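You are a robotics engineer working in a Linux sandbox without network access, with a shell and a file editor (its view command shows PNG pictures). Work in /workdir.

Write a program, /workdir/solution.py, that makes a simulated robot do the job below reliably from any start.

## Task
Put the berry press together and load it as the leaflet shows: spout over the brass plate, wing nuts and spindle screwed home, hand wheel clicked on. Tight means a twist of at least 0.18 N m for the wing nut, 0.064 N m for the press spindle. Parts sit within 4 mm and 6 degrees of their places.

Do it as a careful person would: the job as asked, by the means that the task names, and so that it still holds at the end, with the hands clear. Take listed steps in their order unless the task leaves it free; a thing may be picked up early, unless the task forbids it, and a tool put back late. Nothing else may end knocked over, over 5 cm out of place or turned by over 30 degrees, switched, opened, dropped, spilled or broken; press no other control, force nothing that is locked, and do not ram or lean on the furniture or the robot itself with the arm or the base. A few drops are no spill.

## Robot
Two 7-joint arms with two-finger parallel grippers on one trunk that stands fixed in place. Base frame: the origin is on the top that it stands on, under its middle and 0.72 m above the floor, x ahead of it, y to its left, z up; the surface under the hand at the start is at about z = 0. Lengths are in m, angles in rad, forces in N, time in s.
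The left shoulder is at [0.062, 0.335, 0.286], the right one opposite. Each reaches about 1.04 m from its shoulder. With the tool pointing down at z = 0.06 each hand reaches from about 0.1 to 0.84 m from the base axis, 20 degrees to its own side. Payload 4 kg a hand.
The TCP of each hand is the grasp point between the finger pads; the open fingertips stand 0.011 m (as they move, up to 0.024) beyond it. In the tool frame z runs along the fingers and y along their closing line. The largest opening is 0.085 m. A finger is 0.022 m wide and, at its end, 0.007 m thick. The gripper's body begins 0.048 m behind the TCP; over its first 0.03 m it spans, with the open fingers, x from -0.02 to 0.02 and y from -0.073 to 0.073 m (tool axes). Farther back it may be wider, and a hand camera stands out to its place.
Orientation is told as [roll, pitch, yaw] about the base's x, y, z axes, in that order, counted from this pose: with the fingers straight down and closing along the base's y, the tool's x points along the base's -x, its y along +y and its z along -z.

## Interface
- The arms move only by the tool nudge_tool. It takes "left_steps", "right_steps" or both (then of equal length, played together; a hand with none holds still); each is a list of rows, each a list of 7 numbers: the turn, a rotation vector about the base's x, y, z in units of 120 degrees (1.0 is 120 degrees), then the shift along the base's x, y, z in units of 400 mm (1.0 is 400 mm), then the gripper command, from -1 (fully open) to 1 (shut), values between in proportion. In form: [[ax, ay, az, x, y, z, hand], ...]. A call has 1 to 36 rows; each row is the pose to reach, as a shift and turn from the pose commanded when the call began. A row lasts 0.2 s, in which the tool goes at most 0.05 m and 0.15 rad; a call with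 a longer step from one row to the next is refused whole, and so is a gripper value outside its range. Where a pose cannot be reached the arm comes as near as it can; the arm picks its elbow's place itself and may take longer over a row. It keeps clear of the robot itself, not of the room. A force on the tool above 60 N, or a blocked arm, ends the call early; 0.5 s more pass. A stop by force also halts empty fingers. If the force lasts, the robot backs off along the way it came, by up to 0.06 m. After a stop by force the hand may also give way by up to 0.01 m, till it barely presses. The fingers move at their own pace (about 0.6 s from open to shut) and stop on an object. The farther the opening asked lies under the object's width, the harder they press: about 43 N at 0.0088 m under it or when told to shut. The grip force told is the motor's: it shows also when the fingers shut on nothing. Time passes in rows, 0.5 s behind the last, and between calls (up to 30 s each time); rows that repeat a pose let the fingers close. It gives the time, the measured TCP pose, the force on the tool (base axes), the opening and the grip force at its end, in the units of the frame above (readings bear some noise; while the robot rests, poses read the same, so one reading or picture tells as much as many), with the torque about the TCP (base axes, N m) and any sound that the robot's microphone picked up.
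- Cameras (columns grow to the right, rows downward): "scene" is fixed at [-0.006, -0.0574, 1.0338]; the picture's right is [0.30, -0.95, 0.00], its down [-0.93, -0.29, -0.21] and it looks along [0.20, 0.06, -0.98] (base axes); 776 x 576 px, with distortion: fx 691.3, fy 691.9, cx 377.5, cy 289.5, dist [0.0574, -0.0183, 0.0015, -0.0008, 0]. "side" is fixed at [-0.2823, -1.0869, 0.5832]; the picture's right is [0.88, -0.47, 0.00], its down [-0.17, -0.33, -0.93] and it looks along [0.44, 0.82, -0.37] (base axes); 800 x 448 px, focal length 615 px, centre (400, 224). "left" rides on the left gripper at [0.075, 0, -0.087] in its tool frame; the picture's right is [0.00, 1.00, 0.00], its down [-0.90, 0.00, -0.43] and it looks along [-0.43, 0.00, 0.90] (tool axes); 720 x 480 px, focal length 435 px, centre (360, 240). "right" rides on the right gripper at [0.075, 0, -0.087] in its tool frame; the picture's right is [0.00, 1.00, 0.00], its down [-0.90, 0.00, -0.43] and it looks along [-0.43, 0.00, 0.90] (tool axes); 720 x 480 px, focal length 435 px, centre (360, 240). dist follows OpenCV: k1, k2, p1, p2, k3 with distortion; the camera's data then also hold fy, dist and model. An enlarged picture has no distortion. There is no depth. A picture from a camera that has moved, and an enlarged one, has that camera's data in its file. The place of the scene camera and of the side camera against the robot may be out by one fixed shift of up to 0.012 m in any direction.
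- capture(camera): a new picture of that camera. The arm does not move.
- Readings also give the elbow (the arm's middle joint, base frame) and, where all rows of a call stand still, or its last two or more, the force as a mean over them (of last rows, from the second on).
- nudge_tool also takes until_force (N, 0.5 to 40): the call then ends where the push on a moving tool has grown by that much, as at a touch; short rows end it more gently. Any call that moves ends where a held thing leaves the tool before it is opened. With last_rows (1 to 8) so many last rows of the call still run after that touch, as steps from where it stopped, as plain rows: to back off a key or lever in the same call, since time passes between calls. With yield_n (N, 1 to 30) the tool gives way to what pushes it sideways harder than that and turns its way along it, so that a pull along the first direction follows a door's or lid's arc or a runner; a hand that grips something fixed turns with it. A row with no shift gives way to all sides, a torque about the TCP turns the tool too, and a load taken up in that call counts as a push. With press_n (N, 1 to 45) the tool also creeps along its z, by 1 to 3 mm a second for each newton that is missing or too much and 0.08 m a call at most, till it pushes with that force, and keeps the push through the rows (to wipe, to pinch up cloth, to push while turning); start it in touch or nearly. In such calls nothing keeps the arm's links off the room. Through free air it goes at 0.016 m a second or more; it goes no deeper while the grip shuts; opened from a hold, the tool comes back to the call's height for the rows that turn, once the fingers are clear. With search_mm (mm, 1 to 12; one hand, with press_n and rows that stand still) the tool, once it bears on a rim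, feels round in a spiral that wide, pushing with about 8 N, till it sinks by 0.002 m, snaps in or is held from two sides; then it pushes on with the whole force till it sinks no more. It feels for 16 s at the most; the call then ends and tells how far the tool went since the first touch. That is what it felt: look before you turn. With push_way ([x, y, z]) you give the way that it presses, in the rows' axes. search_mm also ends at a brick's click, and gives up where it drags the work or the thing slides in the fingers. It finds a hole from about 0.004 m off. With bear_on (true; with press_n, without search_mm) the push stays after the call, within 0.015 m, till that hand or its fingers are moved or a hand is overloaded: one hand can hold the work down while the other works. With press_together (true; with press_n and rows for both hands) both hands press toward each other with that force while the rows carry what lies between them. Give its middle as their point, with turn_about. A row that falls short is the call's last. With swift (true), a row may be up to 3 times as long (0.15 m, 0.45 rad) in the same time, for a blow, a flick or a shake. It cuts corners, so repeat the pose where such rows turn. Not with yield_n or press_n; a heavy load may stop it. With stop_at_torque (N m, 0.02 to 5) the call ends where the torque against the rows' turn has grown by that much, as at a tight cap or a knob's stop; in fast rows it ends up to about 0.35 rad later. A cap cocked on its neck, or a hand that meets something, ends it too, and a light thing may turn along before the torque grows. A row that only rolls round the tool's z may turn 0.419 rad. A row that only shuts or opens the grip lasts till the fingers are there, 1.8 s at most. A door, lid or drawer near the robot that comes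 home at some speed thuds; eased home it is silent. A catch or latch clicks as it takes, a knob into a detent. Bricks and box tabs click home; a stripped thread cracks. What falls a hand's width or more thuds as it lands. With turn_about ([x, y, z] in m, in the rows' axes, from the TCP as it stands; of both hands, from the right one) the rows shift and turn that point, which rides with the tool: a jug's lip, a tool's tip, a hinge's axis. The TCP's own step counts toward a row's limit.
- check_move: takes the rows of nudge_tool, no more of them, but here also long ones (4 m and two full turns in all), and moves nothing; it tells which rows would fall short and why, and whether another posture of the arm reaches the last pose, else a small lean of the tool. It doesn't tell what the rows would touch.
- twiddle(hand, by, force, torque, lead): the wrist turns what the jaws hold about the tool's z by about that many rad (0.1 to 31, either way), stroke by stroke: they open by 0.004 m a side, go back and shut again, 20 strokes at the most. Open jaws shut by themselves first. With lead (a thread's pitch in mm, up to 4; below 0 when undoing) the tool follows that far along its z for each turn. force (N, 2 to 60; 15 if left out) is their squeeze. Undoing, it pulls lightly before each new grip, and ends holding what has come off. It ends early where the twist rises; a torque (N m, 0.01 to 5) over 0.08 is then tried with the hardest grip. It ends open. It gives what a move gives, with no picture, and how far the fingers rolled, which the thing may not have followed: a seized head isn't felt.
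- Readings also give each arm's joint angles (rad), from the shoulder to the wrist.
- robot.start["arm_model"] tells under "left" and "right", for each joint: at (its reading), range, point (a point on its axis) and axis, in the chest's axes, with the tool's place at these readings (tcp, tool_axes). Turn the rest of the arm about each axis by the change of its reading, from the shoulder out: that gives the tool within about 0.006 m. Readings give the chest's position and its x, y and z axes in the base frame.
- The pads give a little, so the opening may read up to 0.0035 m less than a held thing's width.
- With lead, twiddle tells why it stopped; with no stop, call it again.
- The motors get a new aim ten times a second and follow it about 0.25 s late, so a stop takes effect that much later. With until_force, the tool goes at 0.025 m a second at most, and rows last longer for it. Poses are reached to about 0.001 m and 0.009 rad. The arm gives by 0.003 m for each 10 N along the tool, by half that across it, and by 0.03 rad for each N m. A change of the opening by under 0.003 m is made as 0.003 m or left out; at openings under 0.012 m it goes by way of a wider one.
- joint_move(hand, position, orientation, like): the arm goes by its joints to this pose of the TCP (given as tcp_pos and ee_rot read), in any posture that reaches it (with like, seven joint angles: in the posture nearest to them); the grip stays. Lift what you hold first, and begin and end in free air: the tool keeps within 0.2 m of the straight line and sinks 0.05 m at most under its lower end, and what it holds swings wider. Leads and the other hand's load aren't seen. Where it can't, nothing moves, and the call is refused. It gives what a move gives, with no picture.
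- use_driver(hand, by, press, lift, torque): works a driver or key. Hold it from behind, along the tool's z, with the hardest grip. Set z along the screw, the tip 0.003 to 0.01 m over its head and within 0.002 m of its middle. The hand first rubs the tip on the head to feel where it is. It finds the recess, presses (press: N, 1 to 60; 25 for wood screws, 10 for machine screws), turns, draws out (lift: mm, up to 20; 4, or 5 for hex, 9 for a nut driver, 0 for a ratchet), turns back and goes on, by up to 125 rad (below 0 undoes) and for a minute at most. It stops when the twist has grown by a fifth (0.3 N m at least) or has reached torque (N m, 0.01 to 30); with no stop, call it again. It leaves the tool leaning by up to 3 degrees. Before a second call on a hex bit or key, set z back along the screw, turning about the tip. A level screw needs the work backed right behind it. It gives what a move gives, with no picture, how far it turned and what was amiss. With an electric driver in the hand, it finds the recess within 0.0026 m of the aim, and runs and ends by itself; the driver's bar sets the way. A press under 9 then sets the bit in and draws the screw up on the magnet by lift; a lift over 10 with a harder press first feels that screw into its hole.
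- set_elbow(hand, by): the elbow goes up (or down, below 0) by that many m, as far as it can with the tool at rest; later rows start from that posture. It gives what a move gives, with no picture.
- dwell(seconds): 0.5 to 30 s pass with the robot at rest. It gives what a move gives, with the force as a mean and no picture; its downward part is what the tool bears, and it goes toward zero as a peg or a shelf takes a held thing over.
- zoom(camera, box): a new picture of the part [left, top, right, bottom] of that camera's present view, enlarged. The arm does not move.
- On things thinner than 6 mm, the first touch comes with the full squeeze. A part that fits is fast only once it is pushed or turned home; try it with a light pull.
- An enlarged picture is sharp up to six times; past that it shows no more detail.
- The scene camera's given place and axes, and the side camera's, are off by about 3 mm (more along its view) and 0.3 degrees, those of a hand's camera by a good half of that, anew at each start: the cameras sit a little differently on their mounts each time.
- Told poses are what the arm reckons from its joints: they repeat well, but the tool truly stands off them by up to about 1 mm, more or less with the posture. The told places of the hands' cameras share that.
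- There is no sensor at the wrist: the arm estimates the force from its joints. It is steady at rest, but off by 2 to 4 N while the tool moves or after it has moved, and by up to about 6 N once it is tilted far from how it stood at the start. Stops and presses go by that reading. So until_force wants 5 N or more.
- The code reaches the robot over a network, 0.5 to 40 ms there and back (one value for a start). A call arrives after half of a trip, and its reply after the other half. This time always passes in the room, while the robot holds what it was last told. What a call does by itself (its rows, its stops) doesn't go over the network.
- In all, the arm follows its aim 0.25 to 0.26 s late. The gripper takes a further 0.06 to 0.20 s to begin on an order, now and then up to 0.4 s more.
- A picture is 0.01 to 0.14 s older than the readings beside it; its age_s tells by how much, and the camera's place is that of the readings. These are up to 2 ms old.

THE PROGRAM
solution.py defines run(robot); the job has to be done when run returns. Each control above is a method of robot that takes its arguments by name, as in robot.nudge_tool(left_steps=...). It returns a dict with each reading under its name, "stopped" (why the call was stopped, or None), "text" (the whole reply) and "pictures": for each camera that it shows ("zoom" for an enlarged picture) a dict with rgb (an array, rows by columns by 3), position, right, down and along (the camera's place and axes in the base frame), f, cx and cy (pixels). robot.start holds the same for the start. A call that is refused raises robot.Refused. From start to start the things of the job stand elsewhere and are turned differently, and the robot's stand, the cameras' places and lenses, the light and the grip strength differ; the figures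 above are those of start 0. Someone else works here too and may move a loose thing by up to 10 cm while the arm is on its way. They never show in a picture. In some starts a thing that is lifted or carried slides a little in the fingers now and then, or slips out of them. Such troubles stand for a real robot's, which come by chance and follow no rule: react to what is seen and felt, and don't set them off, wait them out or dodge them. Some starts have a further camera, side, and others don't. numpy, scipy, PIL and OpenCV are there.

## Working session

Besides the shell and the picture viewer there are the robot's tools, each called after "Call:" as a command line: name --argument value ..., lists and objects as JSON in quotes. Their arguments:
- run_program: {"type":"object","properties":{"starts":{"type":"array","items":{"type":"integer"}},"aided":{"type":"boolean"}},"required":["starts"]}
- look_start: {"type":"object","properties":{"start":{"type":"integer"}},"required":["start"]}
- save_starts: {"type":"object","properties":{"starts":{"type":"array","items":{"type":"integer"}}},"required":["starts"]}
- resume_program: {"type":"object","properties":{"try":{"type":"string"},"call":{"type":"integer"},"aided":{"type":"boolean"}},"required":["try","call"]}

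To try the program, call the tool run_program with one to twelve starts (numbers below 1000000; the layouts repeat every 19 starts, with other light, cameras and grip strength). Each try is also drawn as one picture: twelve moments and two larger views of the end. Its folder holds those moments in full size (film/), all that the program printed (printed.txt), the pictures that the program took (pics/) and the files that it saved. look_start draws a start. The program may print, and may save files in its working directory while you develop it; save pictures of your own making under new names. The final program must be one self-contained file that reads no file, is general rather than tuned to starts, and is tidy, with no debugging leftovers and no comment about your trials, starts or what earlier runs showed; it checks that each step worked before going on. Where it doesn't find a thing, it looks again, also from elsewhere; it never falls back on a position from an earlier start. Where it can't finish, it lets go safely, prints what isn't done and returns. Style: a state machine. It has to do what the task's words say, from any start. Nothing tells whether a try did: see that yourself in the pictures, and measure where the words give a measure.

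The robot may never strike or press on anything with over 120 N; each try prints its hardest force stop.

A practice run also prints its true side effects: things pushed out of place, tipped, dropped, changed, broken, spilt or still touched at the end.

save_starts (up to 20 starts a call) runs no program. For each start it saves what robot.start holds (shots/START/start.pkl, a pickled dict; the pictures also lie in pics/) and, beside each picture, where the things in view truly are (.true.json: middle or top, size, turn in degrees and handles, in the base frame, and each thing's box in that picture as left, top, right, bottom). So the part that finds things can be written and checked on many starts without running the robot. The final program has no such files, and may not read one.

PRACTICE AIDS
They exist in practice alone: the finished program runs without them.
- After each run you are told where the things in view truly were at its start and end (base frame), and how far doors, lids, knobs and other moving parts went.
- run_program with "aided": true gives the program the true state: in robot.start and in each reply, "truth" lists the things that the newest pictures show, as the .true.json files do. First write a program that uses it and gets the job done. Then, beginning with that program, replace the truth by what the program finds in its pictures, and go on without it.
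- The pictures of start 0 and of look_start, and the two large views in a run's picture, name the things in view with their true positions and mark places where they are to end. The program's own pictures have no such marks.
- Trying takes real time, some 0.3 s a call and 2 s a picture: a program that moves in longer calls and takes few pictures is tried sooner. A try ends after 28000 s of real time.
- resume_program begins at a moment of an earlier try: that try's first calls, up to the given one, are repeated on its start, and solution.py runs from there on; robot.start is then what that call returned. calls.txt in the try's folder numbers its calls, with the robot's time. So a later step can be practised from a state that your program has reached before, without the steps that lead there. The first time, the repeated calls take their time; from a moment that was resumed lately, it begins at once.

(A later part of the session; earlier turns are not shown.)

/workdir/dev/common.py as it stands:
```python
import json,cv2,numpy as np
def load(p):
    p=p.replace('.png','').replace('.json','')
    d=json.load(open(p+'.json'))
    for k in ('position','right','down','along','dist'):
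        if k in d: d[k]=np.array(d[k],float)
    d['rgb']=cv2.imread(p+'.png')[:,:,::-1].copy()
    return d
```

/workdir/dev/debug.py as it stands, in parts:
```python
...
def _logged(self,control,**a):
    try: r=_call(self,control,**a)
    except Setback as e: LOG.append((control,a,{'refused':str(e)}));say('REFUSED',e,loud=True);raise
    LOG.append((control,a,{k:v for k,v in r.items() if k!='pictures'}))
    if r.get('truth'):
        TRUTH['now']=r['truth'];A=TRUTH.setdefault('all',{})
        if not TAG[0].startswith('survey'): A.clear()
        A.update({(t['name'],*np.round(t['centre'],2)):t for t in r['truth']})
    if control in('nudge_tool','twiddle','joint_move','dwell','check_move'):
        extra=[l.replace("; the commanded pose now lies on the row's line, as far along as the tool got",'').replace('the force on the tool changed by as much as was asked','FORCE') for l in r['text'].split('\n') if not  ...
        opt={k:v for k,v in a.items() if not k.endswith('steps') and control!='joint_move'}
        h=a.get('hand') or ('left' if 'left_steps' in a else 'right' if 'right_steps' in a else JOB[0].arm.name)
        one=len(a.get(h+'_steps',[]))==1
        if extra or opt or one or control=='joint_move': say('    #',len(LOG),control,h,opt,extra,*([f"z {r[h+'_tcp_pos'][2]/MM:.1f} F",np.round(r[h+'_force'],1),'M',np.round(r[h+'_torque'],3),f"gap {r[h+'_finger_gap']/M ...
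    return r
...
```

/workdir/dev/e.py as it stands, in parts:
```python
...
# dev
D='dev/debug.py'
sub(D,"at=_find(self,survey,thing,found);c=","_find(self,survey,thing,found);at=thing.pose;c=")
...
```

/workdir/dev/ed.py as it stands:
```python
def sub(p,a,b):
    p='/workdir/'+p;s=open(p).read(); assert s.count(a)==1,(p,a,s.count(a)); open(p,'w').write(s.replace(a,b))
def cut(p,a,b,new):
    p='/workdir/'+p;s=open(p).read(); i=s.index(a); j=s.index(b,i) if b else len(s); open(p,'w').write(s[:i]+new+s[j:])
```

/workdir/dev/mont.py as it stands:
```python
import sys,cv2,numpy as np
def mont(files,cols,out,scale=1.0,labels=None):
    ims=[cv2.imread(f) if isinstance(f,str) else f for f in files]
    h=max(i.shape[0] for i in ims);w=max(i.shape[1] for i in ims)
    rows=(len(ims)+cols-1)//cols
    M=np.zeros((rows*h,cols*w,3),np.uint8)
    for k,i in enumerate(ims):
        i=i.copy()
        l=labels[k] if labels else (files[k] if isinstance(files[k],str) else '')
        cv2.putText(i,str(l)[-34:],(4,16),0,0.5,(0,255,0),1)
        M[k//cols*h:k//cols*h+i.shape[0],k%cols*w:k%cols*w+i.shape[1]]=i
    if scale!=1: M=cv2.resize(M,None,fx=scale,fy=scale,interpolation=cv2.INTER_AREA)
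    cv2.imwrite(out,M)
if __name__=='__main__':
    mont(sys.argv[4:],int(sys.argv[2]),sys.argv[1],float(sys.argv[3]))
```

```bash
cd /workdir; cat src/50_job.py
```

```text
# ----------------------------------------------------------------------------
# The job, as a state machine
# ----------------------------------------------------------------------------

class State(enum.Enum):
    """Each state is carried out by the method of Job that has its name, which gives the next state."""

    PREPARE = enum.auto()
    SURVEY = enum.auto()
    NEXT_PART = enum.auto()
    AIM = enum.auto()
    LOCATE = enum.auto()
    PICK = enum.auto()
    SHOVE = enum.auto()
    HAND_OVER = enum.auto()
    CARRY = enum.auto()
    LOWER = enum.auto()
    LET_GO = enum.auto()
    START_THREAD = enum.auto()
    SCREW = enum.auto()
    CLICK_ON = enum.auto()
    CENTRE = enum.auto()
    VERIFY = enum.auto()
    RECOVER = enum.auto()
    PUT_DOWN = enum.auto()
    FINISH = enum.auto()
    DONE = enum.auto()


class Job:
    STATIONS = ((0.46, 0.47, 10), (0.58, 0.3, 15), (0.38, 0.26, 22), (0.5, 0.08, 10))   # camera x, |y|; lean
    LEAST_MERIT = 0.22
    MOST_SETBACKS = 9
    TWIST_MARGIN = 0.1        # N m that a reading of the twist has to lie above what counts as tight

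    def __init__(self, robot):
        self.link = Link(robot)
        self.leaflet = Thing("leaflet", leaflet_shape(), WHITE, 360, askew=25)
        self.foot = Thing("press foot", foot_shape(), RED, 360)
        self.parts = press_parts(self.foot)
        socket = Thing("socket", socket_shape(), BORED)
        self.boards = [Thing("board", board_shape(), PINE, 180) for _ in range(2)]
        self.scene = Scene(self.link, [self.foot, self.leaflet, socket, *self.parts, *self.boards])
        self.arm = self.scene.arms[0]
        self.aimed = None         # the arm and the base that it has just measured
        self.setbacks = collections.Counter()
        self.drags = 0            # how often a part has been dragged toward the middle
        self.lost = True          # whether the table has to be surveyed

    @property
    def part(self):
        """The part whose turn it is."""
        return next((part for part in self.parts if not part.fitted), None)

    @property
    def snapped(self):
        """Whether the part that was picked up last has been heard to click."""
        return "snap" in self.link.heard or "click" in self.link.heard

    def run(self, state=State.PREPARE):
        while state is not State.DONE:
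            try:
                state = getattr(self, state.name.lower())()
            except Setback as setback:
                print(f"Setback: {setback}.")
                self.lost |= isinstance(setback, Lost)
                self.setbacks[self.part] += 1
                state = State.RECOVER if self.setbacks[self.part] < self.MOST_SETBACKS + 3 else State.FINISH

    def use(self, arm):
        """Work with this arm, with the other one out of its way."""
        self.scene.other(arm).park()
        self.arm = arm
        return arm

    def move_press(self, foot_pose):
        """Note a new pose of the foot, with all that it carries."""
        for part in self.parts:
            if part.fitted:
                part.pose = foot_pose @ inv(self.foot.pose) @ part.pose
        self.foot.pose = foot_pose

    def measure_press(self, thing):
        """Measure the foot, and from close by one thing of the press; tells whether that was seen."""
        foot, frames = self.foot, [(self.foot.centre, 0.115)]
        if thing is not foot:
            frames.append((thing.centre, thing.shape.radius + 0.012))
        wide, *close = self.arm.inspect(thing.centre, *frames, variant=self.setbacks[self.part])
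        at, share = refine(foot, foot.pose[None], [view.behind(self.scene.solids([foot])) for view in wide], 6, UPRIGHT)
        if share < foot.least_share:
            raise Lost("the press is no longer where it was seen")
        self.move_press(pose(-at[2, 3] * Z) @ at)
        if close:
            views = [view.behind(self.scene.solids([thing])) for view in close[0]]
            at, share = (refine(thing, thing.seat[None], views, 4, SIDEWAYS) if thing.shape.rounded
                         else refine(thing, thing.pose[None], views, spin=bool(thing.period and thing.thread)))
            if share < thing.least_share:
                return False
            thing.seen_at(at)
        self.aimed = self.arm, thing
        return True

    def check_press(self):
        """Make sure, from where the hand is, that the foot still stands where it was measured."""
        foot = self.foot
        view = self.arm.look().behind(self.arm.hand_solids()[2:] + self.scene.solids([foot]))
        at, share = refine(foot, foot.pose[None], [view], 3, ON_TABLE)
        if share < 0.25 or np.linalg.norm((at - foot.pose)[:3, 3]) > 4 * MM:
            raise Setback("the press seems to have been moved")

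    def find(self, survey, thing, found):
        """Give the thing its likeliest pose and further leads; it cannot be one that is `found` already."""
        press = [(part.shape, part.pose) for part in self.parts if part.fitted]
        astray, shape = self.setbacks[thing] > 0, thing.shape
        finds = [] if thing.pose is None else [(1.15 * merit, at) for merit, at in survey.at(thing, thing.pose, press)]
        if astray or not any(merit > 0.7 for merit, _ in finds):
            finds += survey.on_table(thing, tumbled=astray)
        if astray and thing.handled:
            press.append((self.foot.shape, self.foot.pose))
            finds += [(0.7 * merit, at) for merit, at in survey.at(thing, thing.seat, press) + survey.on_press(thing, press)
                      if thing.could_rest(at, press)]
        taken, leads = [other.centre for other in found if other.name == thing.name], []
        for merit, at in sorted(finds, key=lambda find: -find[0]):
            centre = apply(at, shape.centre)
            if merit > 0.3 * self.LEAST_MERIT and all(np.linalg.norm(centre - other) > 0.6 * shape.radius for other in taken):
                taken.append(centre)
                leads.append((merit, at if isinstance(thing, Part) else pose(-min(0, at[2, 3]) * Z) @ at))
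        best = leads.pop(0)[1] if leads and leads[0][0] > self.LEAST_MERIT else None
        thing.leads = [at for _, at in leads[:5]]
        if thing is not self.foot:
            thing.pose = best
        elif best is None:
            raise Lost("the press foot is not to be seen")
        else:
            self.move_press(best)
            survey.bound(thing)

    def find_all(self, survey):
        """Find one thing after the other, the plainest first; the boards come last, as things lie on them."""
        fitted = [part for part in self.parts if part.fitted]
        found = list(fitted)
        for thing in sorted(self.scene.things, key=lambda t: (not t.striking, t in self.boards, self.setbacks[t])):
            if thing not in fitted:
                self.find(survey, thing, found)
                if thing.pose is not None:
                    found.append(thing)
                    survey.explain([thing, *fitted] if thing is self.foot else [thing])

    def touch(self, part):
        """Set the shut fingertips on top of a part."""
        arm, top = self.arm, apply(part.pose, part.shape.corners[:, 2].max() * Z)
        tools = pose(top, [tool_axes(yaw * DEG) for yaw in ALL_ROUND]) @ pose(-finger_reach(0) * MM * Z)
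        tools = tools[np.argsort(arm.chain.strain(tools) + 0.1 * np.linalg.norm(rotvec(inv(arm.tool) @ tools), axis=1))]
        arm.grip(0)
        if not any(arm.go(pose(HOVER * Z) @ tool, [tool]) for tool in tools[:8]):
            raise Setback(f"the {arm.name} hand cannot get at the {part.name}")
        if not arm.line(arm.aim @ pose((HOVER + 0.006) * Z), speed=0.008, until_force=5):
            raise Setback(f"the fingertips do not meet the {part.name}")

    # The states

    def prepare(self):
        for arm in self.scene.arms:
            arm.rise(arm.rest[2, 3])
        for arm in sorted(self.scene.arms, key=lambda arm: -arm.side * arm.tool[1, 3]):
            arm.park()
        return State.SURVEY

    def survey(self):
        """Look over the table from high up, each time from other places, and find everything on it."""
        views, attempt = [], sum(self.setbacks.values())
        jitter = np.random.default_rng(attempt).uniform(-0.04, 0.04, (len(self.STATIONS), 3)) * bool(attempt)
        for arm in self.scene.arms[::-1]:
            self.use(arm).grip(WIDE_OPEN)
            for (x, y, lean), shift in zip(self.STATIONS, jitter):
                arm.calibrated = arm.calibrated or arm.calibrate()
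                eye = pose(shift + (x, y * arm.side, 0.52), tool_axes(0, -lean * DEG))
                if arm.go(eye @ pose(-CAMERA_MOUNT[:3, 3])):
                    views.append(arm.look())
            if self.foot.pose is not None:
                with contextlib.suppress(Setback):
                    pair, = arm.inspect(self.foot.centre, (self.foot.centre, 0.125), variant=attempt)
                    views += [view.coarser(self.foot.centre, 1) for view in pair]
        self.find_all(Survey(views, self.scene.trunk))
        self.aimed, self.lost = None, False
        return State.NEXT_PART

    def next_part(self):
        return State.AIM if self.part else State.FINISH

    def aim(self):
        part = self.part
        if part.pose is None and not part.leads:
            raise Lost(f"the {part.name} is not to be seen where it was expected")
        part.seen_at(part.leads.pop(0) if part.pose is None else part.pose)
        nearest = self.scene.arms[int(part.centre[1] < 0)]
        picker, grip, _ = next(self.scene.pickups(part), (nearest, None, 0))
        placer = picker if grip is None or grip.final else self.scene.other(picker)
        if self.aimed != (placer, part.base):
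            self.use(placer)
            if not self.measure_press(part.base):
                raise Setback(f"the {part.base.name} is not to be seen in the press")
        self.use(picker)
        return State.LOCATE

    def locate(self):
        """Measure the part from close by; where it is not there, go on to the next lead."""
        part, views, share = self.part, [], 0
        frame = part.centre, 1.2 * part.shape.radius + 0.009
        for arm in (self.arm, self.scene.other(self.arm)):
            with contextlib.suppress(Setback):
                pair, = self.use(arm).inspect(part.centre, frame, variant=self.setbacks[part])
                views = [view.among(self.scene.solids([part])) for view in pair]
                break
        for spread, count in ((0.002, 300), (0.3 * part.shape.radius, 1500)):
            if views and share < part.least_share + 0.15:
                starts = np.concatenate([[part.pose], part.guesses(part.centre, spread, count, tumbled=True)])
                at, share = refine(part, starts, views, spin=bool(part.period))
        if share < part.least_share:
            part.missed_at.append(part.centre)
            part.pose = None
            return State.AIM
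        part.seen_at(at)
        part.leads = []
        return State.VERIFY if part.seated and not part.thread else State.PICK

    def pick(self):
        part = self.part
        on_thread = part.on_thread
        for arm, grip, gap in itertools.islice(self.scene.pickups(part), 24):
            tool = part.pose @ grip.tool
            self.use(arm).asked_gap = gap
            onward = tool @ stroke(FIRST_STROKE) if on_thread else [pose(0.03 * Z) @ tool]
            if (grip.final or not on_thread) and arm.go(tool @ standoff(part, grip), [tool, *onward]):
                break
        else:
            return State.SHOVE
        arm.take(part, grip)
        if on_thread:
            arm.release(part.thread.span)
            arm.run(arm.aim @ stroke(FIRST_STROKE))
            return State.SCREW
        if arm.line(pose(0.025 * Z) @ arm.aim, speed=0.025, until_force=10):
            if arm.feels():
                arm.release(gap)
            raise Setback(f"the {part.name} did not come up with the hand")
        self.link.heard = ""
        return State.CARRY if grip.final else State.HAND_OVER

    def shove(self):
        """Push a part that no hand can take out into the open."""
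        part = self.part
        for arm, first, last in itertools.islice(self.scene.shoves(part), self.setbacks[part], 30):
            self.use(arm).asked_gap = 0
            if arm.go(pose(0.05 * Z) @ first, [first, last]):
                if not arm.line(first, speed=0.025, until_force=6):
                    arm.line(last, speed=0.02, until_force=8)
                raise Lost(f"the {part.name} had to be pushed into the open")
        raise Lost(f"no hand can get at the {part.name}")

    def hand_over(self):
        part, giver, taker = self.part, self.arm, self.scene.other(self.arm)
        for tool, grip in itertools.islice(self.scene.meetings(giver), 0, 150, 5):
            if not giver.go(tool, [tool @ pose(-0.06 * Z)]):
                continue
            giver.check_hold()
            part.pose = giver.tool @ giver.in_hand
            first, second, before, goal = part.pose @ grip.tool @ np.array(
                [pose((0, -0.05, -0.08)), pose((0, 0.05, -0.08)), standoff(part, grip), pose()])
            taker.asked_gap = WIDE_OPEN
            if taker.go(first, [second, before, goal]):
                break
        else:
            raise Setback(f"the {part.name} cannot be passed on and has to be put down")
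        views = [taker.look(part.centre, part.shape.radius + 0.008)]
        taker.travel(stepped([first, second]))
        views.append(taker.look(part.centre, part.shape.radius + 0.008))
        part.pose, share = refine(part, part.pose[None], views, 3)
        taker.asked_gap = min(WIDE_OPEN, grip.width + SLACK)
        taker.travel(stepped([second, part.pose @ grip.tool @ standoff(part, grip)], 0.015))
        taker.take(part, grip)
        giver.release(min(WIDE_OPEN, giver.hold.width + SLACK))
        giver.line(giver.aim @ pose(-0.06 * Z))
        self.use(taker).check_hold()
        return State.CARRY

    def carry(self):
        part, arm = self.part, self.arm
        lift = pose((part.entry - part.fall + HOVER) * Z)
        onward = [pose(), *stroke(FIRST_STROKE)] if part.thread else [pose()]
        placings = self.scene.placings(arm, part, arm.in_hand, arm.hold.width)[:8]
        if not any(arm.go(lift @ tool, tool @ onward) for _, tool in placings):
            raise Setback(f"the {arm.name} arm finds no way to bring the {part.name} to the press")
        for _ in range(4):
            slid = arm.check_hold()
            arm.line(lift @ self.goal(), speed=0.05)
            if slid < 1.5 * MM:
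                self.check_press()
                return State.LOWER
        raise Setback(f"the {part.name} keeps sliding in the fingers")

    def goal(self):
        """The tool pose, near its present one, at which the held part would be let go in its place."""
        part, seat = self.part, self.part.seat
        now = inv(seat) @ self.arm.tool @ self.arm.in_hand
        yaw = rotvec(rot(swing(now[:3, 2], Z)) @ now[:3, :3])[2]
        if part.period and not part.thread:
            yaw = round(yaw / DEG / part.period) * part.period * DEG
        return pose(part.fall * Z) @ seat @ turn(yaw * Z) @ inv(self.arm.in_hand)

    def lower(self):
        """Lower the held part till it bears; where it catches on the way, try just beside."""
        part, arm = self.part, self.arm
        rest = part.thread.length * MM if part.thread else 1.5 * MM * part.snaps
        lift = pose((part.entry - part.fall + 0.003) * Z)
        for aside in [np.zeros(3), *(1.3 * MM * compass(np.array([0, 3, 1, 4, 2, 5]) * 60 * DEG))]:
            goal = pose(aside) @ self.goal()
            arm.line(lift @ goal, goal, speed=0.012, until_force=6)
            if arm.tool[2, 3] < goal[2, 3] + rest + 3.5 * MM:
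                return State.START_THREAD if part.thread else State.LET_GO
            arm.line(lift @ goal, speed=0.05)
            arm.check_hold()
        raise Setback(f"the {part.name} does not go down into its place")

    def let_go(self):
        part, arm = self.part, self.arm
        arm.release(max(13, arm.hold.width + LET_GO))
        part.pose = part.seat @ turn(heading((inv(part.seat) @ part.pose)[:3, 0]) * Z)
        arm.line(pose(0.035 * Z) @ arm.aim)
        return State.VERIFY

    def start_thread(self):
        part, arm = self.part, self.arm
        stopped = arm.run(arm.aim @ arm.in_hand @ stroke(-FIRST_STROKE, 0.14) @ inv(arm.in_hand), press_n=3)
        arm.release(part.thread.span)
        if stopped:
            raise Setback(f"the {part.name} does not start on its thread")
        return State.SCREW

    def screw(self):
        """Turn the part stroke by stroke. Its twist is what the wrist's torque drops by as the fingers open."""
        part, arm, thread = self.part, self.arm, self.part.thread
        lowest = part.seat[2, 3] + thread.tcp * MM
        end = pose(part.seat[:3, 3] * (X + Y), rot(swing(arm.aim[:3, 2], -Z)) @ arm.aim[:3, :3])
        height, roll = lowest + np.clip(part.misfit()[1], 0, (thread.length - 0.5 * thread.pitch) * MM), 0.0
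        arm.line(pose(height * Z) @ end, speed=0.04)
        wings = heading((inv(end) @ part.pose)[:3, 0])

        def rolled(to, step, pitch=0):
            rolls = np.linspace(roll, to, int(abs(to - roll) / step) + 2)
            heights = np.maximum(height - (rolls - roll) * pitch * MM / (2 * np.pi), lowest)
            return pose(np.outer(heights, Z)) @ end @ turn(np.outer(rolls, Z))

        nips, proofs = 2 * bool(self.setbacks[part]), 0
        for _ in range(int(3 * thread.length / thread.pitch) + 12):
            back = (wings + FIRST_STROKE) % np.pi - FIRST_STROKE if part.period else -FIRST_STROKE
            back = roll if nips and roll < -thread.nip else back
            arm.run(rolled(back, 0.4))
            roll = back
            arm.grip(0)
            to = back + thread.nip if nips else 0
            way = rolled(to, 0.4 if height > lowest + 1.5 * thread.pitch * MM else 0.2, thread.pitch)
            stopped = arm.run(way[1:], **({} if nips else {"stop_at_torque": 0.5}))
            roll = wrap(rotvec(inv(end) @ arm.tool)[2] + FIRST_STROKE / 2) - FIRST_STROKE / 2
            height, wings = np.interp(roll, (back, to), way[[0, -1], 2, 3]), roll
            force, torque = arm.reading("force"), arm.reading("torque")[2]
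            arm.grip(thread.span)
            end[:2, 3] += 0.07 * MM * np.clip(force - arm.reading("force"), -6, 6)[:2]
            proof = int(np.clip((torque - arm.reading("torque")[2] - thread.tight) / self.TWIST_MARGIN, 0, 2))
            nips = 4 if stopped or proof else max(0, nips - 1)
            proofs = proofs + proof if nips else 0
            if proofs >= 2 + (height > lowest + 2 * MM):
                part.pose = part.seat @ turn(heading((inv(part.seat) @ arm.tool)[:3, 0]) * Z)
                arm.line(pose(0.04 * Z) @ arm.aim)
                return State.VERIFY
        raise Setback(f"the {part.name} does not get tight")

    def click_on(self):
        """Press on the dome with the shut fingertips, harder and harder, till it is heard to snap."""
        part, arm = self.part, self.arm
        self.touch(part)
        for force in (16, 24, 32, 39, 45, 45):
            arm.run([arm.aim] * 10, press_n=force)
            if self.snapped:
                arm.line(arm.aim @ pose(-0.03 * Z))
                return State.VERIFY
        raise Setback(f"the {part.name} does not click on")

    def centre(self):
        """Drag a part that has bounced aside to the middle of the press, under a light touch."""
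        part, arm = self.part, self.arm
        self.touch(part)
        shift = (self.foot.pose - part.pose)[:3, 3] * (X + Y)
        arm.run(pose(np.outer(np.linspace(0, 1, 8), shift)) @ arm.aim, press_n=4)
        arm.line(pose(0.03 * Z) @ arm.aim, speed=0.05)
        self.drags += 1
        return State.VERIFY

    def verify(self):
        part = self.part
        self.arm.asked_gap = WIDE_OPEN
        if not self.measure_press(part):
            raise Setback(f"the {part.name} is not to be seen in its place")
        if not part.seated:
            raise Setback(f"the {part.name} does not sit right")
        if part.snaps and not self.snapped:
            return State.CLICK_ON
        if part.fall and np.linalg.norm((self.foot.pose - part.pose)[:2, 3]) > (2 + 0.4 * self.drags) * MM:
            return State.CENTRE
        part.fitted = True
        return State.NEXT_PART

    def recover(self):
        """Get both hands empty and out of the way, then begin the step anew."""
        self.aimed = None
        for arm in sorted(self.scene.arms, key=lambda arm: bool(arm.held)):
            if arm.held and arm.feels():
                self.arm = arm
                return State.PUT_DOWN
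            if arm.held:
                arm.release(WIDE_OPEN if arm.tool[2, 3] > 0.2 else arm.gap)
                self.part.pose, self.lost = None, True
            if not arm.parked:
                arm.withdraw()
                arm.park()
        if self.setbacks[self.part] >= self.MOST_SETBACKS:
            return State.FINISH
        return State.SURVEY if self.lost else State.NEXT_PART

    def put_down(self):
        arm = self.arm
        if not any(arm.go(tool, [pose(-0.035 * Z) @ tool]) for tool in itertools.islice(self.scene.restings(arm), 12)):
            arm.park()
            raise Setback(f"the {arm.name} arm finds no place for the {arm.held.name}")
        arm.line(pose(-0.035 * Z) @ arm.aim, speed=0.015, until_force=6)
        arm.release(min(WIDE_OPEN, arm.gap + SLACK))
        return State.RECOVER

    def finish(self):
        left = [part.name for part in self.parts if not part.fitted]
        print(f"Not done: {', '.join(left)}." if left else "The press is together and loaded.")
        return State.DONE


def run(robot):
    Job(robot).run()
```

```bash
cd /workdir/dev; python - <<'E'
from ed import *
sub('dev/debug.py',"'chest','time','every row'))]","'chest','time','every row')) and 'stops so far' not in l]")
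E
cat lg.sh; ./lg.sh 024_start4 735 830 230; echo; ./lg.sh 024_start13 790 850 230
```

```text
#!/bin/bash
# lg.sh RUN from to [width]
awk -v a=$2 -v b=$3 '{if(match($0,/^\[[0-9]+/)){n=substr($0,2,RLENGTH-1)+0}; if(n>=a&&n<=b)print}' /workdir/runs/$1/log.txt | grep -v NEXT_PART | sed 's/  */ /g;s/\[ /[/g;s/ cpu[0-9]*//;s/measure_press/mp/' | cut -c1-${4:-200}
[744 t1088] LOCATE PRESS SPINDLE right
 fit132 locate press spindle s 0.46 d [1.1 -0.3 0.4] r [0.9 -71.2 -12.4] at [455.1 -325.6 25.8] tilt 102.1 yaw -10.6 err [0. -1.2 1.6] ttilt 99
 fit133 locate press spindle s 0.46 d [1.1 -0.3 0.4] r [6.5 121.6 21.9] at [455.1 -325.5 25.8] tilt 102.0 yaw 173.8 err [0. -1.2 1.6] ttilt 99
[749 t1092] PICK PRESS SPINDLE right
 take right w 11.5 cost 1.65 final False lean 90 worldlean 12 q [-0.1 0.58 0.2 2. -0.51 0.69 -0.91]
 fit134 take press spindle s 0.52 d [0.3 -1. 0. ] r [0. -0. 0.] at [454.7 -326.3 25.2] tilt 102.0 yaw 173.8 err [-0.4 -2. 1. ] ttilt 99
 # 753 nudge_tool right {'until_force': 8} [] z 41.1 F [-1.7 2.7 2.5] M [-0.42 -0.35 0.12] gap 23.7 grip 0.2 q7 -0.869
 # 754 nudge_tool right {} [] z 41.0 F [-1.5 2.8 2.4] M [-0.4 -0.39 0.12] gap 11.2 grip 36.6 q7 -0.869
 fit135 _see_held press spindle s 0.40 d [0.8 -0.1 0. ] r [0. 0. -0.] at [455.6 -326.8 25.4] tilt 102.0 yaw 173.9 err [-0.4 -2.5 1.2] ttilt 99
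 fit136 _see_held press spindle s 0.41 d [1.1 -0.1 -1.5] r [-0. 1.9 -0. ] at [455.6 -327.9 25.1] tilt 100.1 yaw 174.6 err [-0.4 -3.8 2.1] ttilt 99
 # 756 nudge_tool right {'until_force': 10} [] z 65.2 F [-1.5 3.2 -1.6] M [-0.45 -0.36 -0.04] gap 11.2 grip 36.5 q7 -0.911
[756 t1110] HAND_OVER PRESS SPINDLE right
 fit137 _see_held press spindle s 0.41 d [1. 0.1 0. ] r [0. 0. -0.] at [439.7 -247.7 46. ] tilt 44.9 yaw 14.5 err [-0.2 0.6 2.3] ttilt 41
 fit138 _see_held press spindle s 0.43 d [0.5 0.1 -0.8] r [-0. 3.6 0. ] at [439.7 -246.9 45.2] tilt 41.3 yaw 15.3 err [-0.2 -0.1 3. ] ttilt 41
 fit139 hand_over press spindle s 0.55 d [0.9 -0.6 -0.5] r [3.1 -0.2 -1.1] at [440.2 -246.8 43.6] tilt 41.9 yaw 14.0 err [-0.3 0.1 1.3] ttilt 41
 take left w 28 cost 0.00 final True lean 0 worldlean 42 q [0.35 0.82 -0.5 1.68 -0.72 0.35 0.99]
 fit140 take press spindle s 0.60 d [-0.3 -0.6 0. ] r [0. 0. 0.] at [440.8 -247.3 43.6] tilt 41.9 yaw 14.0 err [0.2 -0.3 1.3] ttilt 41
 # 768 nudge_tool left {'until_force': 8} [] z 93.0 F [0.5 0.5 -0.5] M [0.31 0.36 0.02] gap 40.3 grip 0.0 q7 0.99
 # 769 nudge_tool left {} [] z 93.2 F [0.6 0.6 -0.9] M [0.17 0.24 -0.11] gap 27.6 grip 40.1 q7 1.004
 fit141 _see_held press spindle s 0.47 d [-0. 0.2 0. ] r [0. 0. 0.] at [440.3 -247. 43.9] tilt 41.9 yaw 13.9 err [-0.3 0. 1.5] ttilt 41
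 fit142 _see_held press spindle s 0.49 d [-1.1 0.3 3.3] r [0. -2.9 -0. ] at [437.8 -245.7 39.9] tilt 39.5 yaw 13.4 err [-1.9 0.2 -1.5] ttilt 41
 # 771 nudge_tool right {} [] z 76.9 F [-2.1 3.9 3.1] M [-0.78 -0.22 -0.07] gap 23.7 grip 0.0 q7 2.059
 fit143 _see_held press spindle s 0.49 d [-0. 0.1 0. ] r [0. 0. 0.] at [440.7 -247.1 43.3] tilt 41.8 yaw 14.0 err [0.1 -0.1 2. ] ttilt 41
 fit144 _see_held press spindle s 0.52 d [-0. 0.1 3.2] r [-0. 2.9 -0. ] at [440.7 -248.9 41.3] tilt 44.2 yaw 14.6 err [-0.9 -0.8 -1. ] ttilt 41
[775 t1142] CARRY PRESS SPINDLE left
 fit145 _see_held press spindle s 0.45 d [0.1 0.3 0. ] r [0. 0. 0.] at [323.1 20.3 140.4] tilt 0.1 yaw 164.9 err [0.1 1.3 0.9] ttilt 3
 fit146 _see_held press spindle s 0.47 d [0.3 0.4 -1.3] r [-0. -2.1 -0. ] at [323.2 20. 141.4] tilt 2.0 yaw 164.9 err [0.2 2.2 1.8] ttilt 3
 # 780 nudge_tool left {} [] z 203.9 F [-0.1 -0.4 -0.8] M [0.33 0.14 -0.01] gap 27.6 grip 41.1 q7 -2.217
 fit147 _see_held press spindle s 0.44 d [0.2 0. 0. ] r [-0. 0. -0.] at [323.9 20.4 140.7] tilt 0.1 yaw 164.9 err [0.8 3.4 4.1] ttilt 1
 fit148 _see_held press spindle s 0.46 d [0.1 0. 1.8] r [-0. -0.3 -0. ] at [323.9 19.2 139.3] tilt 0.2 yaw 164.9 err [0.8 2.3 2.7] ttilt 1
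 # 782 nudge_tool left {} [] z 203.1 F [0.5 -0.1 -1.1] M [0.21 0.16 0.05] gap 27.6 grip 40.2 q7 -2.218
 fit149 check_press press foot s 0.61 d [0.3 -0. 0. ] r [0. 0. 0.] at [323.5 20.6 0. ] tilt 0.0 yaw -89.9 err [-0.5 0.6 -0.6] ttilt 0
[783 t1154] LOWER PRESS SPINDLE left
 # 784 nudge_tool left {'until_force': 6} ['stopped in row 5 (left hand): FORCE'] z 197.5 F [0.7 1. 0.4] M [0.31 0.31 -0.1 ] gap 27.6 grip 40.6 q7 -2.213
 # 785 nudge_tool left {} [] z 197.5 F [0.6 1.2 2.5] M [0.31 0.33 -0.09] gap 27.6 grip 39.9 q7 -2.213
 fit150 _see_held press spindle s 0.43 d [-0.1 0.3 0. ] r [-0. -0. -0.] at [323.5 20.1 135.4] tilt 0.1 yaw 164.9 err [0.5 4.1 5.9] ttilt 1
 fit151 _see_held press spindle s 0.45 d [-0.2 0.3 1.9] r [-0. -0.4 -0. ] at [323.5 18.6 133.9] tilt 0.5 yaw 164.9 err [0.5 2.9 4.3] ttilt 1
 # 787 nudge_tool left {'until_force': 6} ['stopped in row 3 (left hand): FORCE'] z 197.8 F [-0.2 0.8 -0.1] M [0.21 0.22 -0.08] gap 27.6 grip 40.2 q7 -2.22
 # 788 nudge_tool left {} [] z 197.8 F [-2.8 1. 5.6] M [0.1 0.29 -0.05] gap 27.6 grip 40.6 q7 -2.21
 fit152 _see_held press spindle s 0.42 d [0. -0.1 0. ] r [0. -0. 0.] at [325.1 19.8 136.7] tilt 0.4 yaw 164.8 err [1.2 5. 7.1] ttilt 1
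 fit153 _see_held press spindle s 0.44 d [0.2 -0.2 2.1] r [-0. 0.8 -0. ] at [325. 19.3 134.8] tilt 0.5 yaw 164.8 err [1.1 4. 5.3] ttilt 1
 # 790 nudge_tool left {'until_force': 6} ['stopped in row 4 (left hand): FORCE'] z 197.1 F [0.6 -0.7 -1.5] M [0.34 0.23 -0.05] gap 27.3 grip 39.9 q7 -2.217
 # 791 nudge_tool left {} [] z 196.4 F [2.1 1. 3.1] M [0.64 0.07 -0.11] gap 27.3 grip 39.5 q7 -2.215
 fit154 _see_held press spindle s 0.40 d [-0.5 0.4 0. ] r [-0. -0. -0.] at [323.2 20.2 136.2] tilt 0.2 yaw 165.0 err [1.1 4.2 7.6] ttilt 3
 fit155 _see_held press spindle s 0.43 d [0.4 0.3 1.6] r [-0. 2.3 -0. ] at [323.1 21.3 134.3] tilt 2.2 yaw 165.0 err [1. 4. 5.8] ttilt 3
 # 793 nudge_tool left {'until_force': 6} ['stopped in row 9 (left hand): FORCE'] z 179.4 F [2.2 6.4 0. ] M [0.34 0.04 0.05] gap 27.3 grip 39.0 q7 -2.15
 fit156 _see_held press spindle s 0.34 d [0.1 1.1 0. ] r [0. -0. 0.] at [324.6 19.5 133.1] tilt 0.2 yaw 164.8 err [1.5 3.4 7.5] ttilt 5
 fit157 _see_held press spindle s 0.35 d [1.3 0.9 0.1] r [-0. 3. -0.] at [324.5 22.2 132.4] tilt 3.2 yaw 164.8 err [1.4 4.3 6.8] ttilt 5
 # 796 nudge_tool left {'until_force': 6} ['stopped in row 5 (left hand): FORCE'] z 191.9 F [3. 0.7 -2.4] M [0.43 -0.03 -0.15] gap 27.3 grip 39.5 q7 -2.19
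 # 797 nudge_tool left {} [] z 191.9 F [5.4 0.2 -1.6] M [0.38 -0.35 -0.16] gap 27.3 grip 39.5 q7 -2.178
 fit158 _see_held press spindle s 0.29 d [-1.8 0.1 0. ] r [0. 0. 0.] at [324.4 15.6 135.5] tilt 0.4 yaw 164.8 err [1.3 2.8 11. ] ttilt 11
 fit159 _see_held press spindle s 0.32 d [1.8 -0.1 1.4] r [0. 9.3 -0. ] at [324.3 23.3 132.6] tilt 8.9 yaw 165.0 err [1.1 4.9 7.7] ttilt 11
 # 799 nudge_tool left {'until_force': 6} ['stopped in row 3 (left hand): FORCE'] z 189.9 F [0.9 -0.3 -1.6] M [0.27 0.06 -0.12] gap 27.3 grip 38.9 q7 -2.171
 # 800 nudge_tool left {} [] z 188.5 F [3.1 -4.3 -0.8] M [0.19 0.09 0.07] gap 27.3 grip 39.1 q7 -2.175
 fit160 _see_held press spindle s 0.30 d [5.9 -1.1 0. ] r [-0. 0. -0.] at [323.4 23. 131. ] tilt 0.8 yaw 164.6 err [1.1 9.3 9.4] ttilt 11
 fit161 _see_held press spindle s 0.32 d [4.3 -1.3 -3.8] r [-0. 2.1 -0. ] at [323.2 25.3 135. ] tilt 1.7 yaw 164.6 err [0.8 10.3 13.4] ttilt 11
 # 802 nudge_tool left {'until_force': 6} ['stopped in row 5 (left hand): FORCE'] z 186.6 F [2.4 -1.5 -0.4] M [0.26 0. -0.07] gap 27.3 grip 38.9 q7 -2.155
 # 803 nudge_tool left {} [] z 186.2 F [2. 9.9 3.6] M [0.62 0.12 -0.01] gap 27.3 grip 38.8 q7 -2.149
 fit162 _see_held press spindle s 0.30 d [0.3 -0.2 0. ] r [0. 0. -0.] at [323.3 25. 134.5] tilt 0.2 yaw 165.1 err [0.3 11.9 15. ] ttilt 13
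 fit163 _see_held press spindle s 0.34 d [2. -0.7 0.9] r [-0. -2.9 -0. ] at [322.8 24.1 132.9] tilt 2.7 yaw 165.1 err [-0.2 12.7 13.3] ttilt 13
 [804] SETBACK in lower press spindle: the press spindle does not go down into its place
[804 t1174] RECOVER PRESS SPINDLE left
[804 t1174] PUT_DOWN PRESS SPINDLE left
 # 808 nudge_tool left {'until_force': 6} ['stopped in row 7 (left hand): FORCE'] z 66.3 F [0.5 -0.6 -0.6] M [0.47 0.15 0.05] gap 27.3 grip 38.6 q7 0.089
 # 809 nudge_tool left {} [] z 66.2 F [0.4 -0.5 -0.7] M [0.45 0.15 0.05] gap 39.3 grip 0.1 q7 0.089
[809 t1187] RECOVER PRESS SPINDLE left
[812 t1193] AIM PRESS SPINDLE left
 fit164 mp press foot s 0.62 d [0.3 -0.6 -2.6] r [0. 0. -0.] at [323.5 20. -2.6] tilt 0.0 yaw -89.9 err [-0.5 0. -3.1] ttilt 0
 fit165 mp press yoke s 0.70 d [-0.3 0.3 -0.4] r [0.1 -0.7 -0.1] at [323.5 19.5 111.6] tilt 0.4 yaw 90.2 err [-0.5 0.5 -0.7] ttilt 0
[819 t1199] LOCATE PRESS SPINDLE left
 fit166 locate press spindle s 0.21 d [1.8 4.3 -11.8] r [39.8 10.3 -21.8] at [200.5 -129.2 12.6] tilt 41.0 yaw -30.1 err [1.6 -18.8 26.6] ttilt 79
 fit167 locate press spindle s 0.23 d [11. 16.7 -10.5] r [-62.1 49.4 58.4] at [208.4 -172.6 31. ] tilt 75.0 yaw 18.4 err [10.8 -6.4 27.9] ttilt 79
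[824 t1204] AIM PRESS SPINDLE left
 [824] SETBACK in aim press spindle: the press spindle is not to be seen where it was expected
[824 t1204] RECOVER PRESS SPINDLE left
[827 t1212] SURVEY PRESS SPINDLE left
 # 828 nudge_tool right {} [] z 379.8 F [-2.3 2.7 1. ] M [-0.38 -0.26 0. ] gap 85.3 grip 0.1 q7 -0.028
 # 848 joint_move right {} [] z 380.2 F [-1.7 3.2 -0.5] M [-0.45 -0.38 0.07] gap 85.3 grip 0.0 q7 0.03
 # 849 nudge_tool left {} [] z 380.1 F [0. 0. -1.2] M [0.18 0.19 -0.02] gap 85.3 grip 0.0 q7 0.155
 found press spindle [199.7 -164.6 9.8] tilt 81.0 yaw -5.0 err 2 true [0.2, -0.133, 0.012] 79 leads [178, 187, 220, 258, 251]

[794 t1101] PICK PRESS SPINDLE right
 take right w 11.5 cost 1.80 final False lean 75 worldlean 22 q [-0.54 0.94 -0.57 1.43 0.15 1.11 0.34]
 fit142 take press spindle s 0.43 d [-0.8 -0.1 0. ] r [0. -0. 0.] at [550.5 -326.6 6. ] tilt 71.6 yaw -165.8 err [0.6 0.4 0.9] ttilt 71
 # 798 nudge_tool right {'until_force': 8} [] z 32.5 F [1. 1.3 1. ] M [-0.19 0.16 0.17] gap 23.4 grip 0.1 q7 0.325
 # 799 nudge_tool right {} [] z 32.3 F [1.4 1.3 1. ] M [-0.18 0.22 0.15] gap 11.5 grip 34.1 q7 0.323
 fit143 _see_held press spindle s 0.38 d [0. -1. 0.] r [0. 0. -0.] at [550.3 -326. 6.2] tilt 71.7 yaw -165.6 err [0.2 -0. 1. ] ttilt 71
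 fit144 _see_held press spindle s 0.38 d [-0.5 -1.2 3.4] r [0. -1.4 -0. ] at [547. -325.7 3.5] tilt 70.4 yaw -165.0 err [-2.7 0.1 -1. ] ttilt 71
 # 801 nudge_tool right {'until_force': 10} [] z 57.4 F [1.2 0.6 -2.5] M [-0.02 0.18 0.2 ] gap 11.5 grip 33.9 q7 0.321
[801 t1119] HAND_OVER PRESS SPINDLE right
 fit145 _see_held press spindle s 0.32 d [-0. -1.1 0. ] r [0. 0. -0.] at [441.2 -321.2 42.8] tilt 37.5 yaw 114.8 err [2. -0.3 1.1] ttilt 37
 fit146 _see_held press spindle s 0.35 d [1.8 -1.1 0.4] r [0. -8. -0.] at [441.1 -317.3 38.3] tilt 29.5 yaw 112.9 err [2. -0.3 -0.7] ttilt 37
 fit147 hand_over press spindle s 0.54 d [-1.1 1.2 -0.5] r [2.9 -12.9 -13.7] at [441.4 -319. 41.5] tilt 35.1 yaw 91.7 err [0.9 0.7 0.7] ttilt 37
 take left w 28 cost 0.00 final True lean 0 worldlean 35 q [0.54 0.88 -0.55 1.43 0.09 0.41 1.17]
 fit148 take press spindle s 0.45 d [-0. -0.1 0. ] r [-0. -0. 0.] at [441.4 -319.2 41.5] tilt 35.1 yaw 91.7 err [0.9 0.6 0.7] ttilt 37
 # 812 nudge_tool left {'until_force': 8} [] z 95.8 F [-0.2 1.9 0. ] M [-0.12 -0.33 0.15] gap 40.3 grip 0.0 q7 1.161
 # 813 nudge_tool left {} [] z 95.7 F [-0.2 1.3 -0.2] M [-0.08 -0.16 0.17] gap 28.0 grip 42.9 q7 1.155
 fit149 _see_held press spindle s 0.42 d [-0.2 -0.3 0. ] r [-0. 0. -0.] at [441.8 -319. 41.5] tilt 35.1 yaw 92.0 err [0.3 0.8 0.7] ttilt 37
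 fit150 _see_held press spindle s 0.44 d [-0.7 -0.4 3.3] r [0. -1.1 0. ] at [443.3 -318.4 38.1] tilt 34.2 yaw 92.0 err [1.5 0.9 -2.4] ttilt 37
 # 815 nudge_tool right {} [] z 78.1 F [1.2 0.8 0.5] M [-0.03 0.22 0.24] gap 23.4 grip 0.0 q7 -0.723
 fit151 _see_held press spindle s 0.44 d [-0.2 -0.5 0. ] r [-0. 0. -0.] at [442.1 -318.9 41. ] tilt 34.9 yaw 91.9 err [0.5 0.8 0.3] ttilt 37
 fit152 _see_held press spindle s 0.49 d [0.8 -0.4 1. ] r [-0. 5.9 -0. ] at [440.2 -322.3 41.9] tilt 40.0 yaw 91.9 err [0.4 -0.1 -0.7] ttilt 37
[819 t1145] CARRY PRESS SPINDLE left
 fit153 _see_held press spindle s 0.44 d [0.1 -0. 0. ] r [0. 0. 0.] at [396.3 -87.1 140.4] tilt 0.1 yaw -70.8 err [-0.8 1.9 1.9] ttilt 4
 fit154 _see_held press spindle s 0.46 d [0.2 -0.1 2.5] r [0. 0.3 0. ] at [395.9 -88.5 138.4] tilt 0.2 yaw -70.8 err [-1.2 0.4 -0.1] ttilt 4
 # 824 nudge_tool left {} [] z 205.3 F [-0.6 -0.3 -0.4] M [0.02 -0.51 -0.03] gap 28.0 grip 43.1 q7 -2.002
 fit155 check_press press foot s 0.69 d [0.1 0.9 0. ] r [0. 0. 0.2] at [395.2 -86.7 0. ] tilt 0.0 yaw 94.5 err [0.2 0.9 -0.6] ttilt 0
[825 t1158] LOWER PRESS SPINDLE left
 # 826 nudge_tool left {'until_force': 6} ['stopped in row 7 (left hand): FORCE'] z 196.8 F [0. 0.2 -0.1] M [0.13 -0.07 -0.09] gap 28.0 grip 43.3 q7 -1.995
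 # 827 nudge_tool left {} [] z 197.9 F [0.1 -0.6 0. ] M [0.02 -0.35 -0.01] gap 28.0 grip 43.4 q7 -1.99
 fit156 _see_held press spindle s 0.44 d [-0. 0.3 0. ] r [0. 0. -0.] at [395.5 -87.1 133.1] tilt 0.4 yaw -70.7 err [-0.3 2. 2.5] ttilt 4
 fit157 _see_held press spindle s 0.44 d [-0.2 0.2 0.3] r [0. -0.3 -0. ] at [395.4 -87.5 133. ] tilt 0.6 yaw -70.7 err [-0.4 1.7 2.4] ttilt 4
 # 829 nudge_tool left {'until_force': 6} ['stopped in row 5 (left hand): FORCE'] z 196.9 F [-1.4 0.3 1.6] M [0.05 -0.39 -0.07] gap 28.0 grip 43.6 q7 -1.991
 # 830 nudge_tool left {} [] z 196.9 F [-0.8 -0.2 1.6] M [0.11 -0.34 -0.04] gap 28.0 grip 43.0 q7 -1.998
 fit158 _see_held press spindle s 0.40 d [-0.1 -0.2 0. ] r [0. 0. 0.] at [396.7 -87.1 134.4] tilt 0.1 yaw -70.8 err [-0.4 2.9 4.8] ttilt 3
 fit159 _see_held press spindle s 0.45 d [-0.1 -0.1 3.4] r [0. -0.6 0. ] at [396.3 -89.5 131.7] tilt 0.6 yaw -70.8 err [-0.7 0.8 2.1] ttilt 3
 # 832 nudge_tool left {'until_force': 6} ['stopped in row 5 (left hand): FORCE'] z 197.0 F [-1.1 1. 1.3] M [0.11 -0.4 0.06] gap 28.0 grip 43.0 q7 -2.012
 # 833 nudge_tool left {} [] z 196.9 F [-0.8 -0.1 2.9] M [-0.12 -0.35 0.14] gap 28.0 grip 43.6 q7 -2.016
 fit160 _see_held press spindle s 0.40 d [-0.1 0.2 0. ] r [0. -0. -0.] at [393.7 -87.7 134.1] tilt 0.2 yaw -70.7 err [-0.3 3.2 3.6] ttilt 2
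 fit161 _see_held press spindle s 0.42 d [0.2 0.2 3.7] r [-0. 0.7 0. ] at [393.3 -89.3 131. ] tilt 0.9 yaw -70.7 err [-0.7 1.2 0.5] ttilt 2
 # 835 nudge_tool left {'until_force': 6} ['stopped in row 5 (left hand): FORCE'] z 196.1 F [-0.6 0.7 0. ] M [-0.02 -0.36 -0.03] gap 27.6 grip 43.3 q7 -1.997
 # 836 nudge_tool left {} [] z 197.6 F [-2.2 0. -0.9] M [0.02 -0.55 -0.1 ] gap 27.6 grip 43.5 q7 -2.004
 fit162 _see_held press spindle s 0.41 d [-0.2 -0.1 0. ] r [-0. 0. -0.] at [396.5 -87.4 134.2] tilt 0.4 yaw -70.8 err [0.5 2.3 3.7] ttilt 3
 fit163 _see_held press spindle s 0.45 d [0.8 -0.1 3.6] r [-0. 2.5 -0. ] at [396.5 -87.3 130.8] tilt 2.9 yaw -70.8 err [0.1 0.9 0.2] ttilt 3
 # 838 nudge_tool left {'until_force': 6} ['stopped in row 6 (left hand): FORCE'] z 196.8 F [-0.8 0. 1.5] M [0.2 -0.34 0.13] gap 27.6 grip 43.3 q7 -1.965
 # 839 nudge_tool left {} [] z 198.3 F [0. -0.8 -0.4] M [0.24 -0.25 0.04] gap 27.6 grip 42.6 q7 -1.965
 fit164 _see_held press spindle s 0.42 d [-0.1 0.2 0. ] r [-0. -0. 0.] at [395.1 -88.9 133.9] tilt 0.1 yaw -70.8 err [0.1 3.1 2.4] ttilt 6
 fit165 _see_held press spindle s 0.45 d [-0.7 0. 2. ] r [0. -2.1 0. ] at [394.4 -91.9 132.8] tilt 2.1 yaw -70.8 err [-0.4 1.4 1.2] ttilt 6
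 # 841 nudge_tool left {'until_force': 6} ['stopped in row 4 (left hand): FORCE'] z 196.7 F [-0.5 0.3 0.7] M [-0.11 -0.29 -0.02] gap 27.6 grip 42.8 q7 -1.995
 # 842 nudge_tool left {} [] z 197.3 F [0.3 -0.3 -0.7] M [0.03 -0.2 0.19] gap 27.6 grip 42.9 q7 -1.993
 fit166 _see_held press spindle s 0.42 d [-0. 0.5 0. ] r [-0. 0. 0.] at [394.2 -87.2 134.1] tilt 0.4 yaw -70.8 err [0.3 3. 3.5] ttilt 4
 fit167 _see_held press spindle s 0.43 d [-0.2 0.5 1. ] r [-0. -0.4 -0. ] at [394. -88.2 133.4] tilt 0.8 yaw -70.7 err [0.2 2.2 2.8] ttilt 4
 # 844 nudge_tool left {'until_force': 6} ['stopped in row 4 (left hand): FORCE'] z 196.9 F [-0.9 0.4 0. ] M [-0.1 -0.21 0.16] gap 27.6 grip 42.5 q7 -2.002
 # 845 nudge_tool left {} [] z 196.9 F [-1.5 1.2 2. ] M [-0.28 -0.33 0.15] gap 27.6 grip 42.5 q7 -2.007
 fit168 _see_held press spindle s 0.39 d [-0.3 -0.3 0. ] r [-0. 0. 0.] at [395.4 -90.2 135.5] tilt 0.3 yaw -70.8 err [0.6 3.7 5. ] ttilt 2
 fit169 _see_held press spindle s 0.41 d [0. -0.1 2.7] r [-0. 0.7 0. ] at [395.4 -91.2 133.2] tilt 0.8 yaw -70.8 err [0.5 2.3 2.7] ttilt 2
 [846] SETBACK in lower press spindle: the press spindle does not go down into its place
[846 t1179] RECOVER PRESS SPINDLE left
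[846 t1179] PUT_DOWN PRESS SPINDLE left
 # 849 nudge_tool left {'until_force': 6} ['stopped in row 11 (left hand): FORCE'] z 67.1 F [-1.7 -0.5 -0.2] M [0.1 -0.45 0.17] gap 27.6 grip 42.9 q7 -0.168
 # 850 nudge_tool left {} [] z 67.0 F [-1.5 -1.1 -0.6] M [0.09 -0.5 0.18] gap 39.5 grip 0.1 q7 -0.168
[850 t1190] RECOVER PRESS SPINDLE left
```

```bash
cd /workdir/dev; cat show.py; cat core.py; python show.py 500 024_start13:153,154,156,159 024_start4:147,150
```

```text
"""show.py [size] RUN:i,j ... draws fits"""
from core import *
a=sys.argv[1:];size=int(a.pop(0)) if a[0].isdigit() else 0;ims=[];lab=[]
for x in a:
    d,ii=x.split(':')
    for i in ii.split(','):
        f,th,views=get_fit('/workdir/runs/'+d,int(i))
        for v in views: ims.append(draw(v,[(th.shape,f['T'])],crop=size or None));lab.append(f"{d} {i} {f['who']} {f['share']:.2f}")
if not size: ims=[cv2.resize(i,(600,400),interpolation=cv2.INTER_AREA) for i in ims]
mont(ims,min(len(ims),1800//(size or 600)),'/workdir/view/a.png',labels=lab)
import sys,glob,json,pickle,time
sys.path.insert(0,'/workdir/dev')
from common import load
from mont import mont
for _f in sorted(glob.glob('/workdir/src/*.py')): exec(compile(open(_f).read(),_f,'exec'))
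np.set_printoptions(precision=3,suppress=True,linewidth=200)
def draw(view,items,edges=False,crop=None):
    im=view.picture.rgb[:,:,::-1].copy(); k=1;o=np.zeros(2)
    if crop:
        sh,T=items[0]; u,v,d=view.project(apply(T,sh.centre)); r=sh.radius*1.35*view.picture.f/d; k=crop/2/r; o=np.array([u-r,v-r])
        im=cv2.warpAffine(im,np.array([[k,0,-k*o[0]],[0,k,-k*o[1]]]),(crop,crop),flags=cv2.INTER_CUBIC)
    if edges:
        for e in (view.picture.edges[1:]-o)*k: cv2.circle(im,(int(e[0]+.5),int(e[1]+.5)),0,(255,200,0),-1)
    for sh,T in items:
        P,c=view.sight(sh,T[None],np.arange(len(sh.points))); u,v,_=view.project(apply(T,P[0][c[0]]))
        for a,b in zip((u-o[0])*k,(v-o[1])*k):
            if abs(a)<3000 and abs(b)<3000: cv2.circle(im,(int(a*16),int(b*16)),16,(0,255,0),-1,cv2.LINE_AA,4)
    return im
def load_run(d):
    start,LOG,VIEWS=pickle.load(open(d+'/log.pkl','rb'))
    pics=[p for p in sorted(glob.glob(d+'/pics/*.png'),key=lambda p:int(p.split('/')[-1].split('_')[0])) if '/000_' not in p]
    for v,p in zip(VIEWS,pics): v['file']=p
    return start,LOG,VIEWS
def mkview(v):
    return View(Picture(load(v['file'])),v['camera'],[(finger_shape(round(v['gap'])),v['tool'])])
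def fmt(T): return f"{(T[:3,3]/MM).round(1)} tilt {angle(T[:3,2],Z)/DEG:.1f} yaw {heading(T[:3,0])/DEG:.1f}"
_d=open('/workdir/dev/debug.py').read();exec(_d[_d.index('def restore('):_d.index('def _wrap(')])
class Fake:
    class Refused(Exception): pass
    def __init__(s,st): s.start=st
    def check_move(s,**k): return {'text':''}
def job_at(d,call):
    F,S=pickle.load(open(d+'/fits.pkl','rb'));st,L,V=load_run(d);st=dict(st)
    for c,_,r in L[:call]: st.update(r)
    job=Job(Fake(st));s=[x for x in S if x[0]<=call][-1][2]
    restore(job,s)
    return job
@functools.lru_cache(None)
def _things(d): return {t.name:t for t in Job(Fake(load_run(d)[0])).scene.things}
def get_fit(d,i):
    f=pickle.load(open(d+'/fits.pkl','rb'))[0][i];V=load_run(d)[2];T=_things('/workdir/runs/008_start0')
    views=[View(Picture(load(V[n]['file'])),V[n]['camera'],[(PALM if b=='palm' else finger_shape(b) if isinstance(b,int) else T[b].shape,at) for b,at in bl if b is not None]) for n,bl in zip(f['views'],f['blockers'])]
    f['truth']=[t for t in V[f['views'][-1]]['truth'] or [] if t['name']==f['name']]
    return f,T[f['name']],views
```

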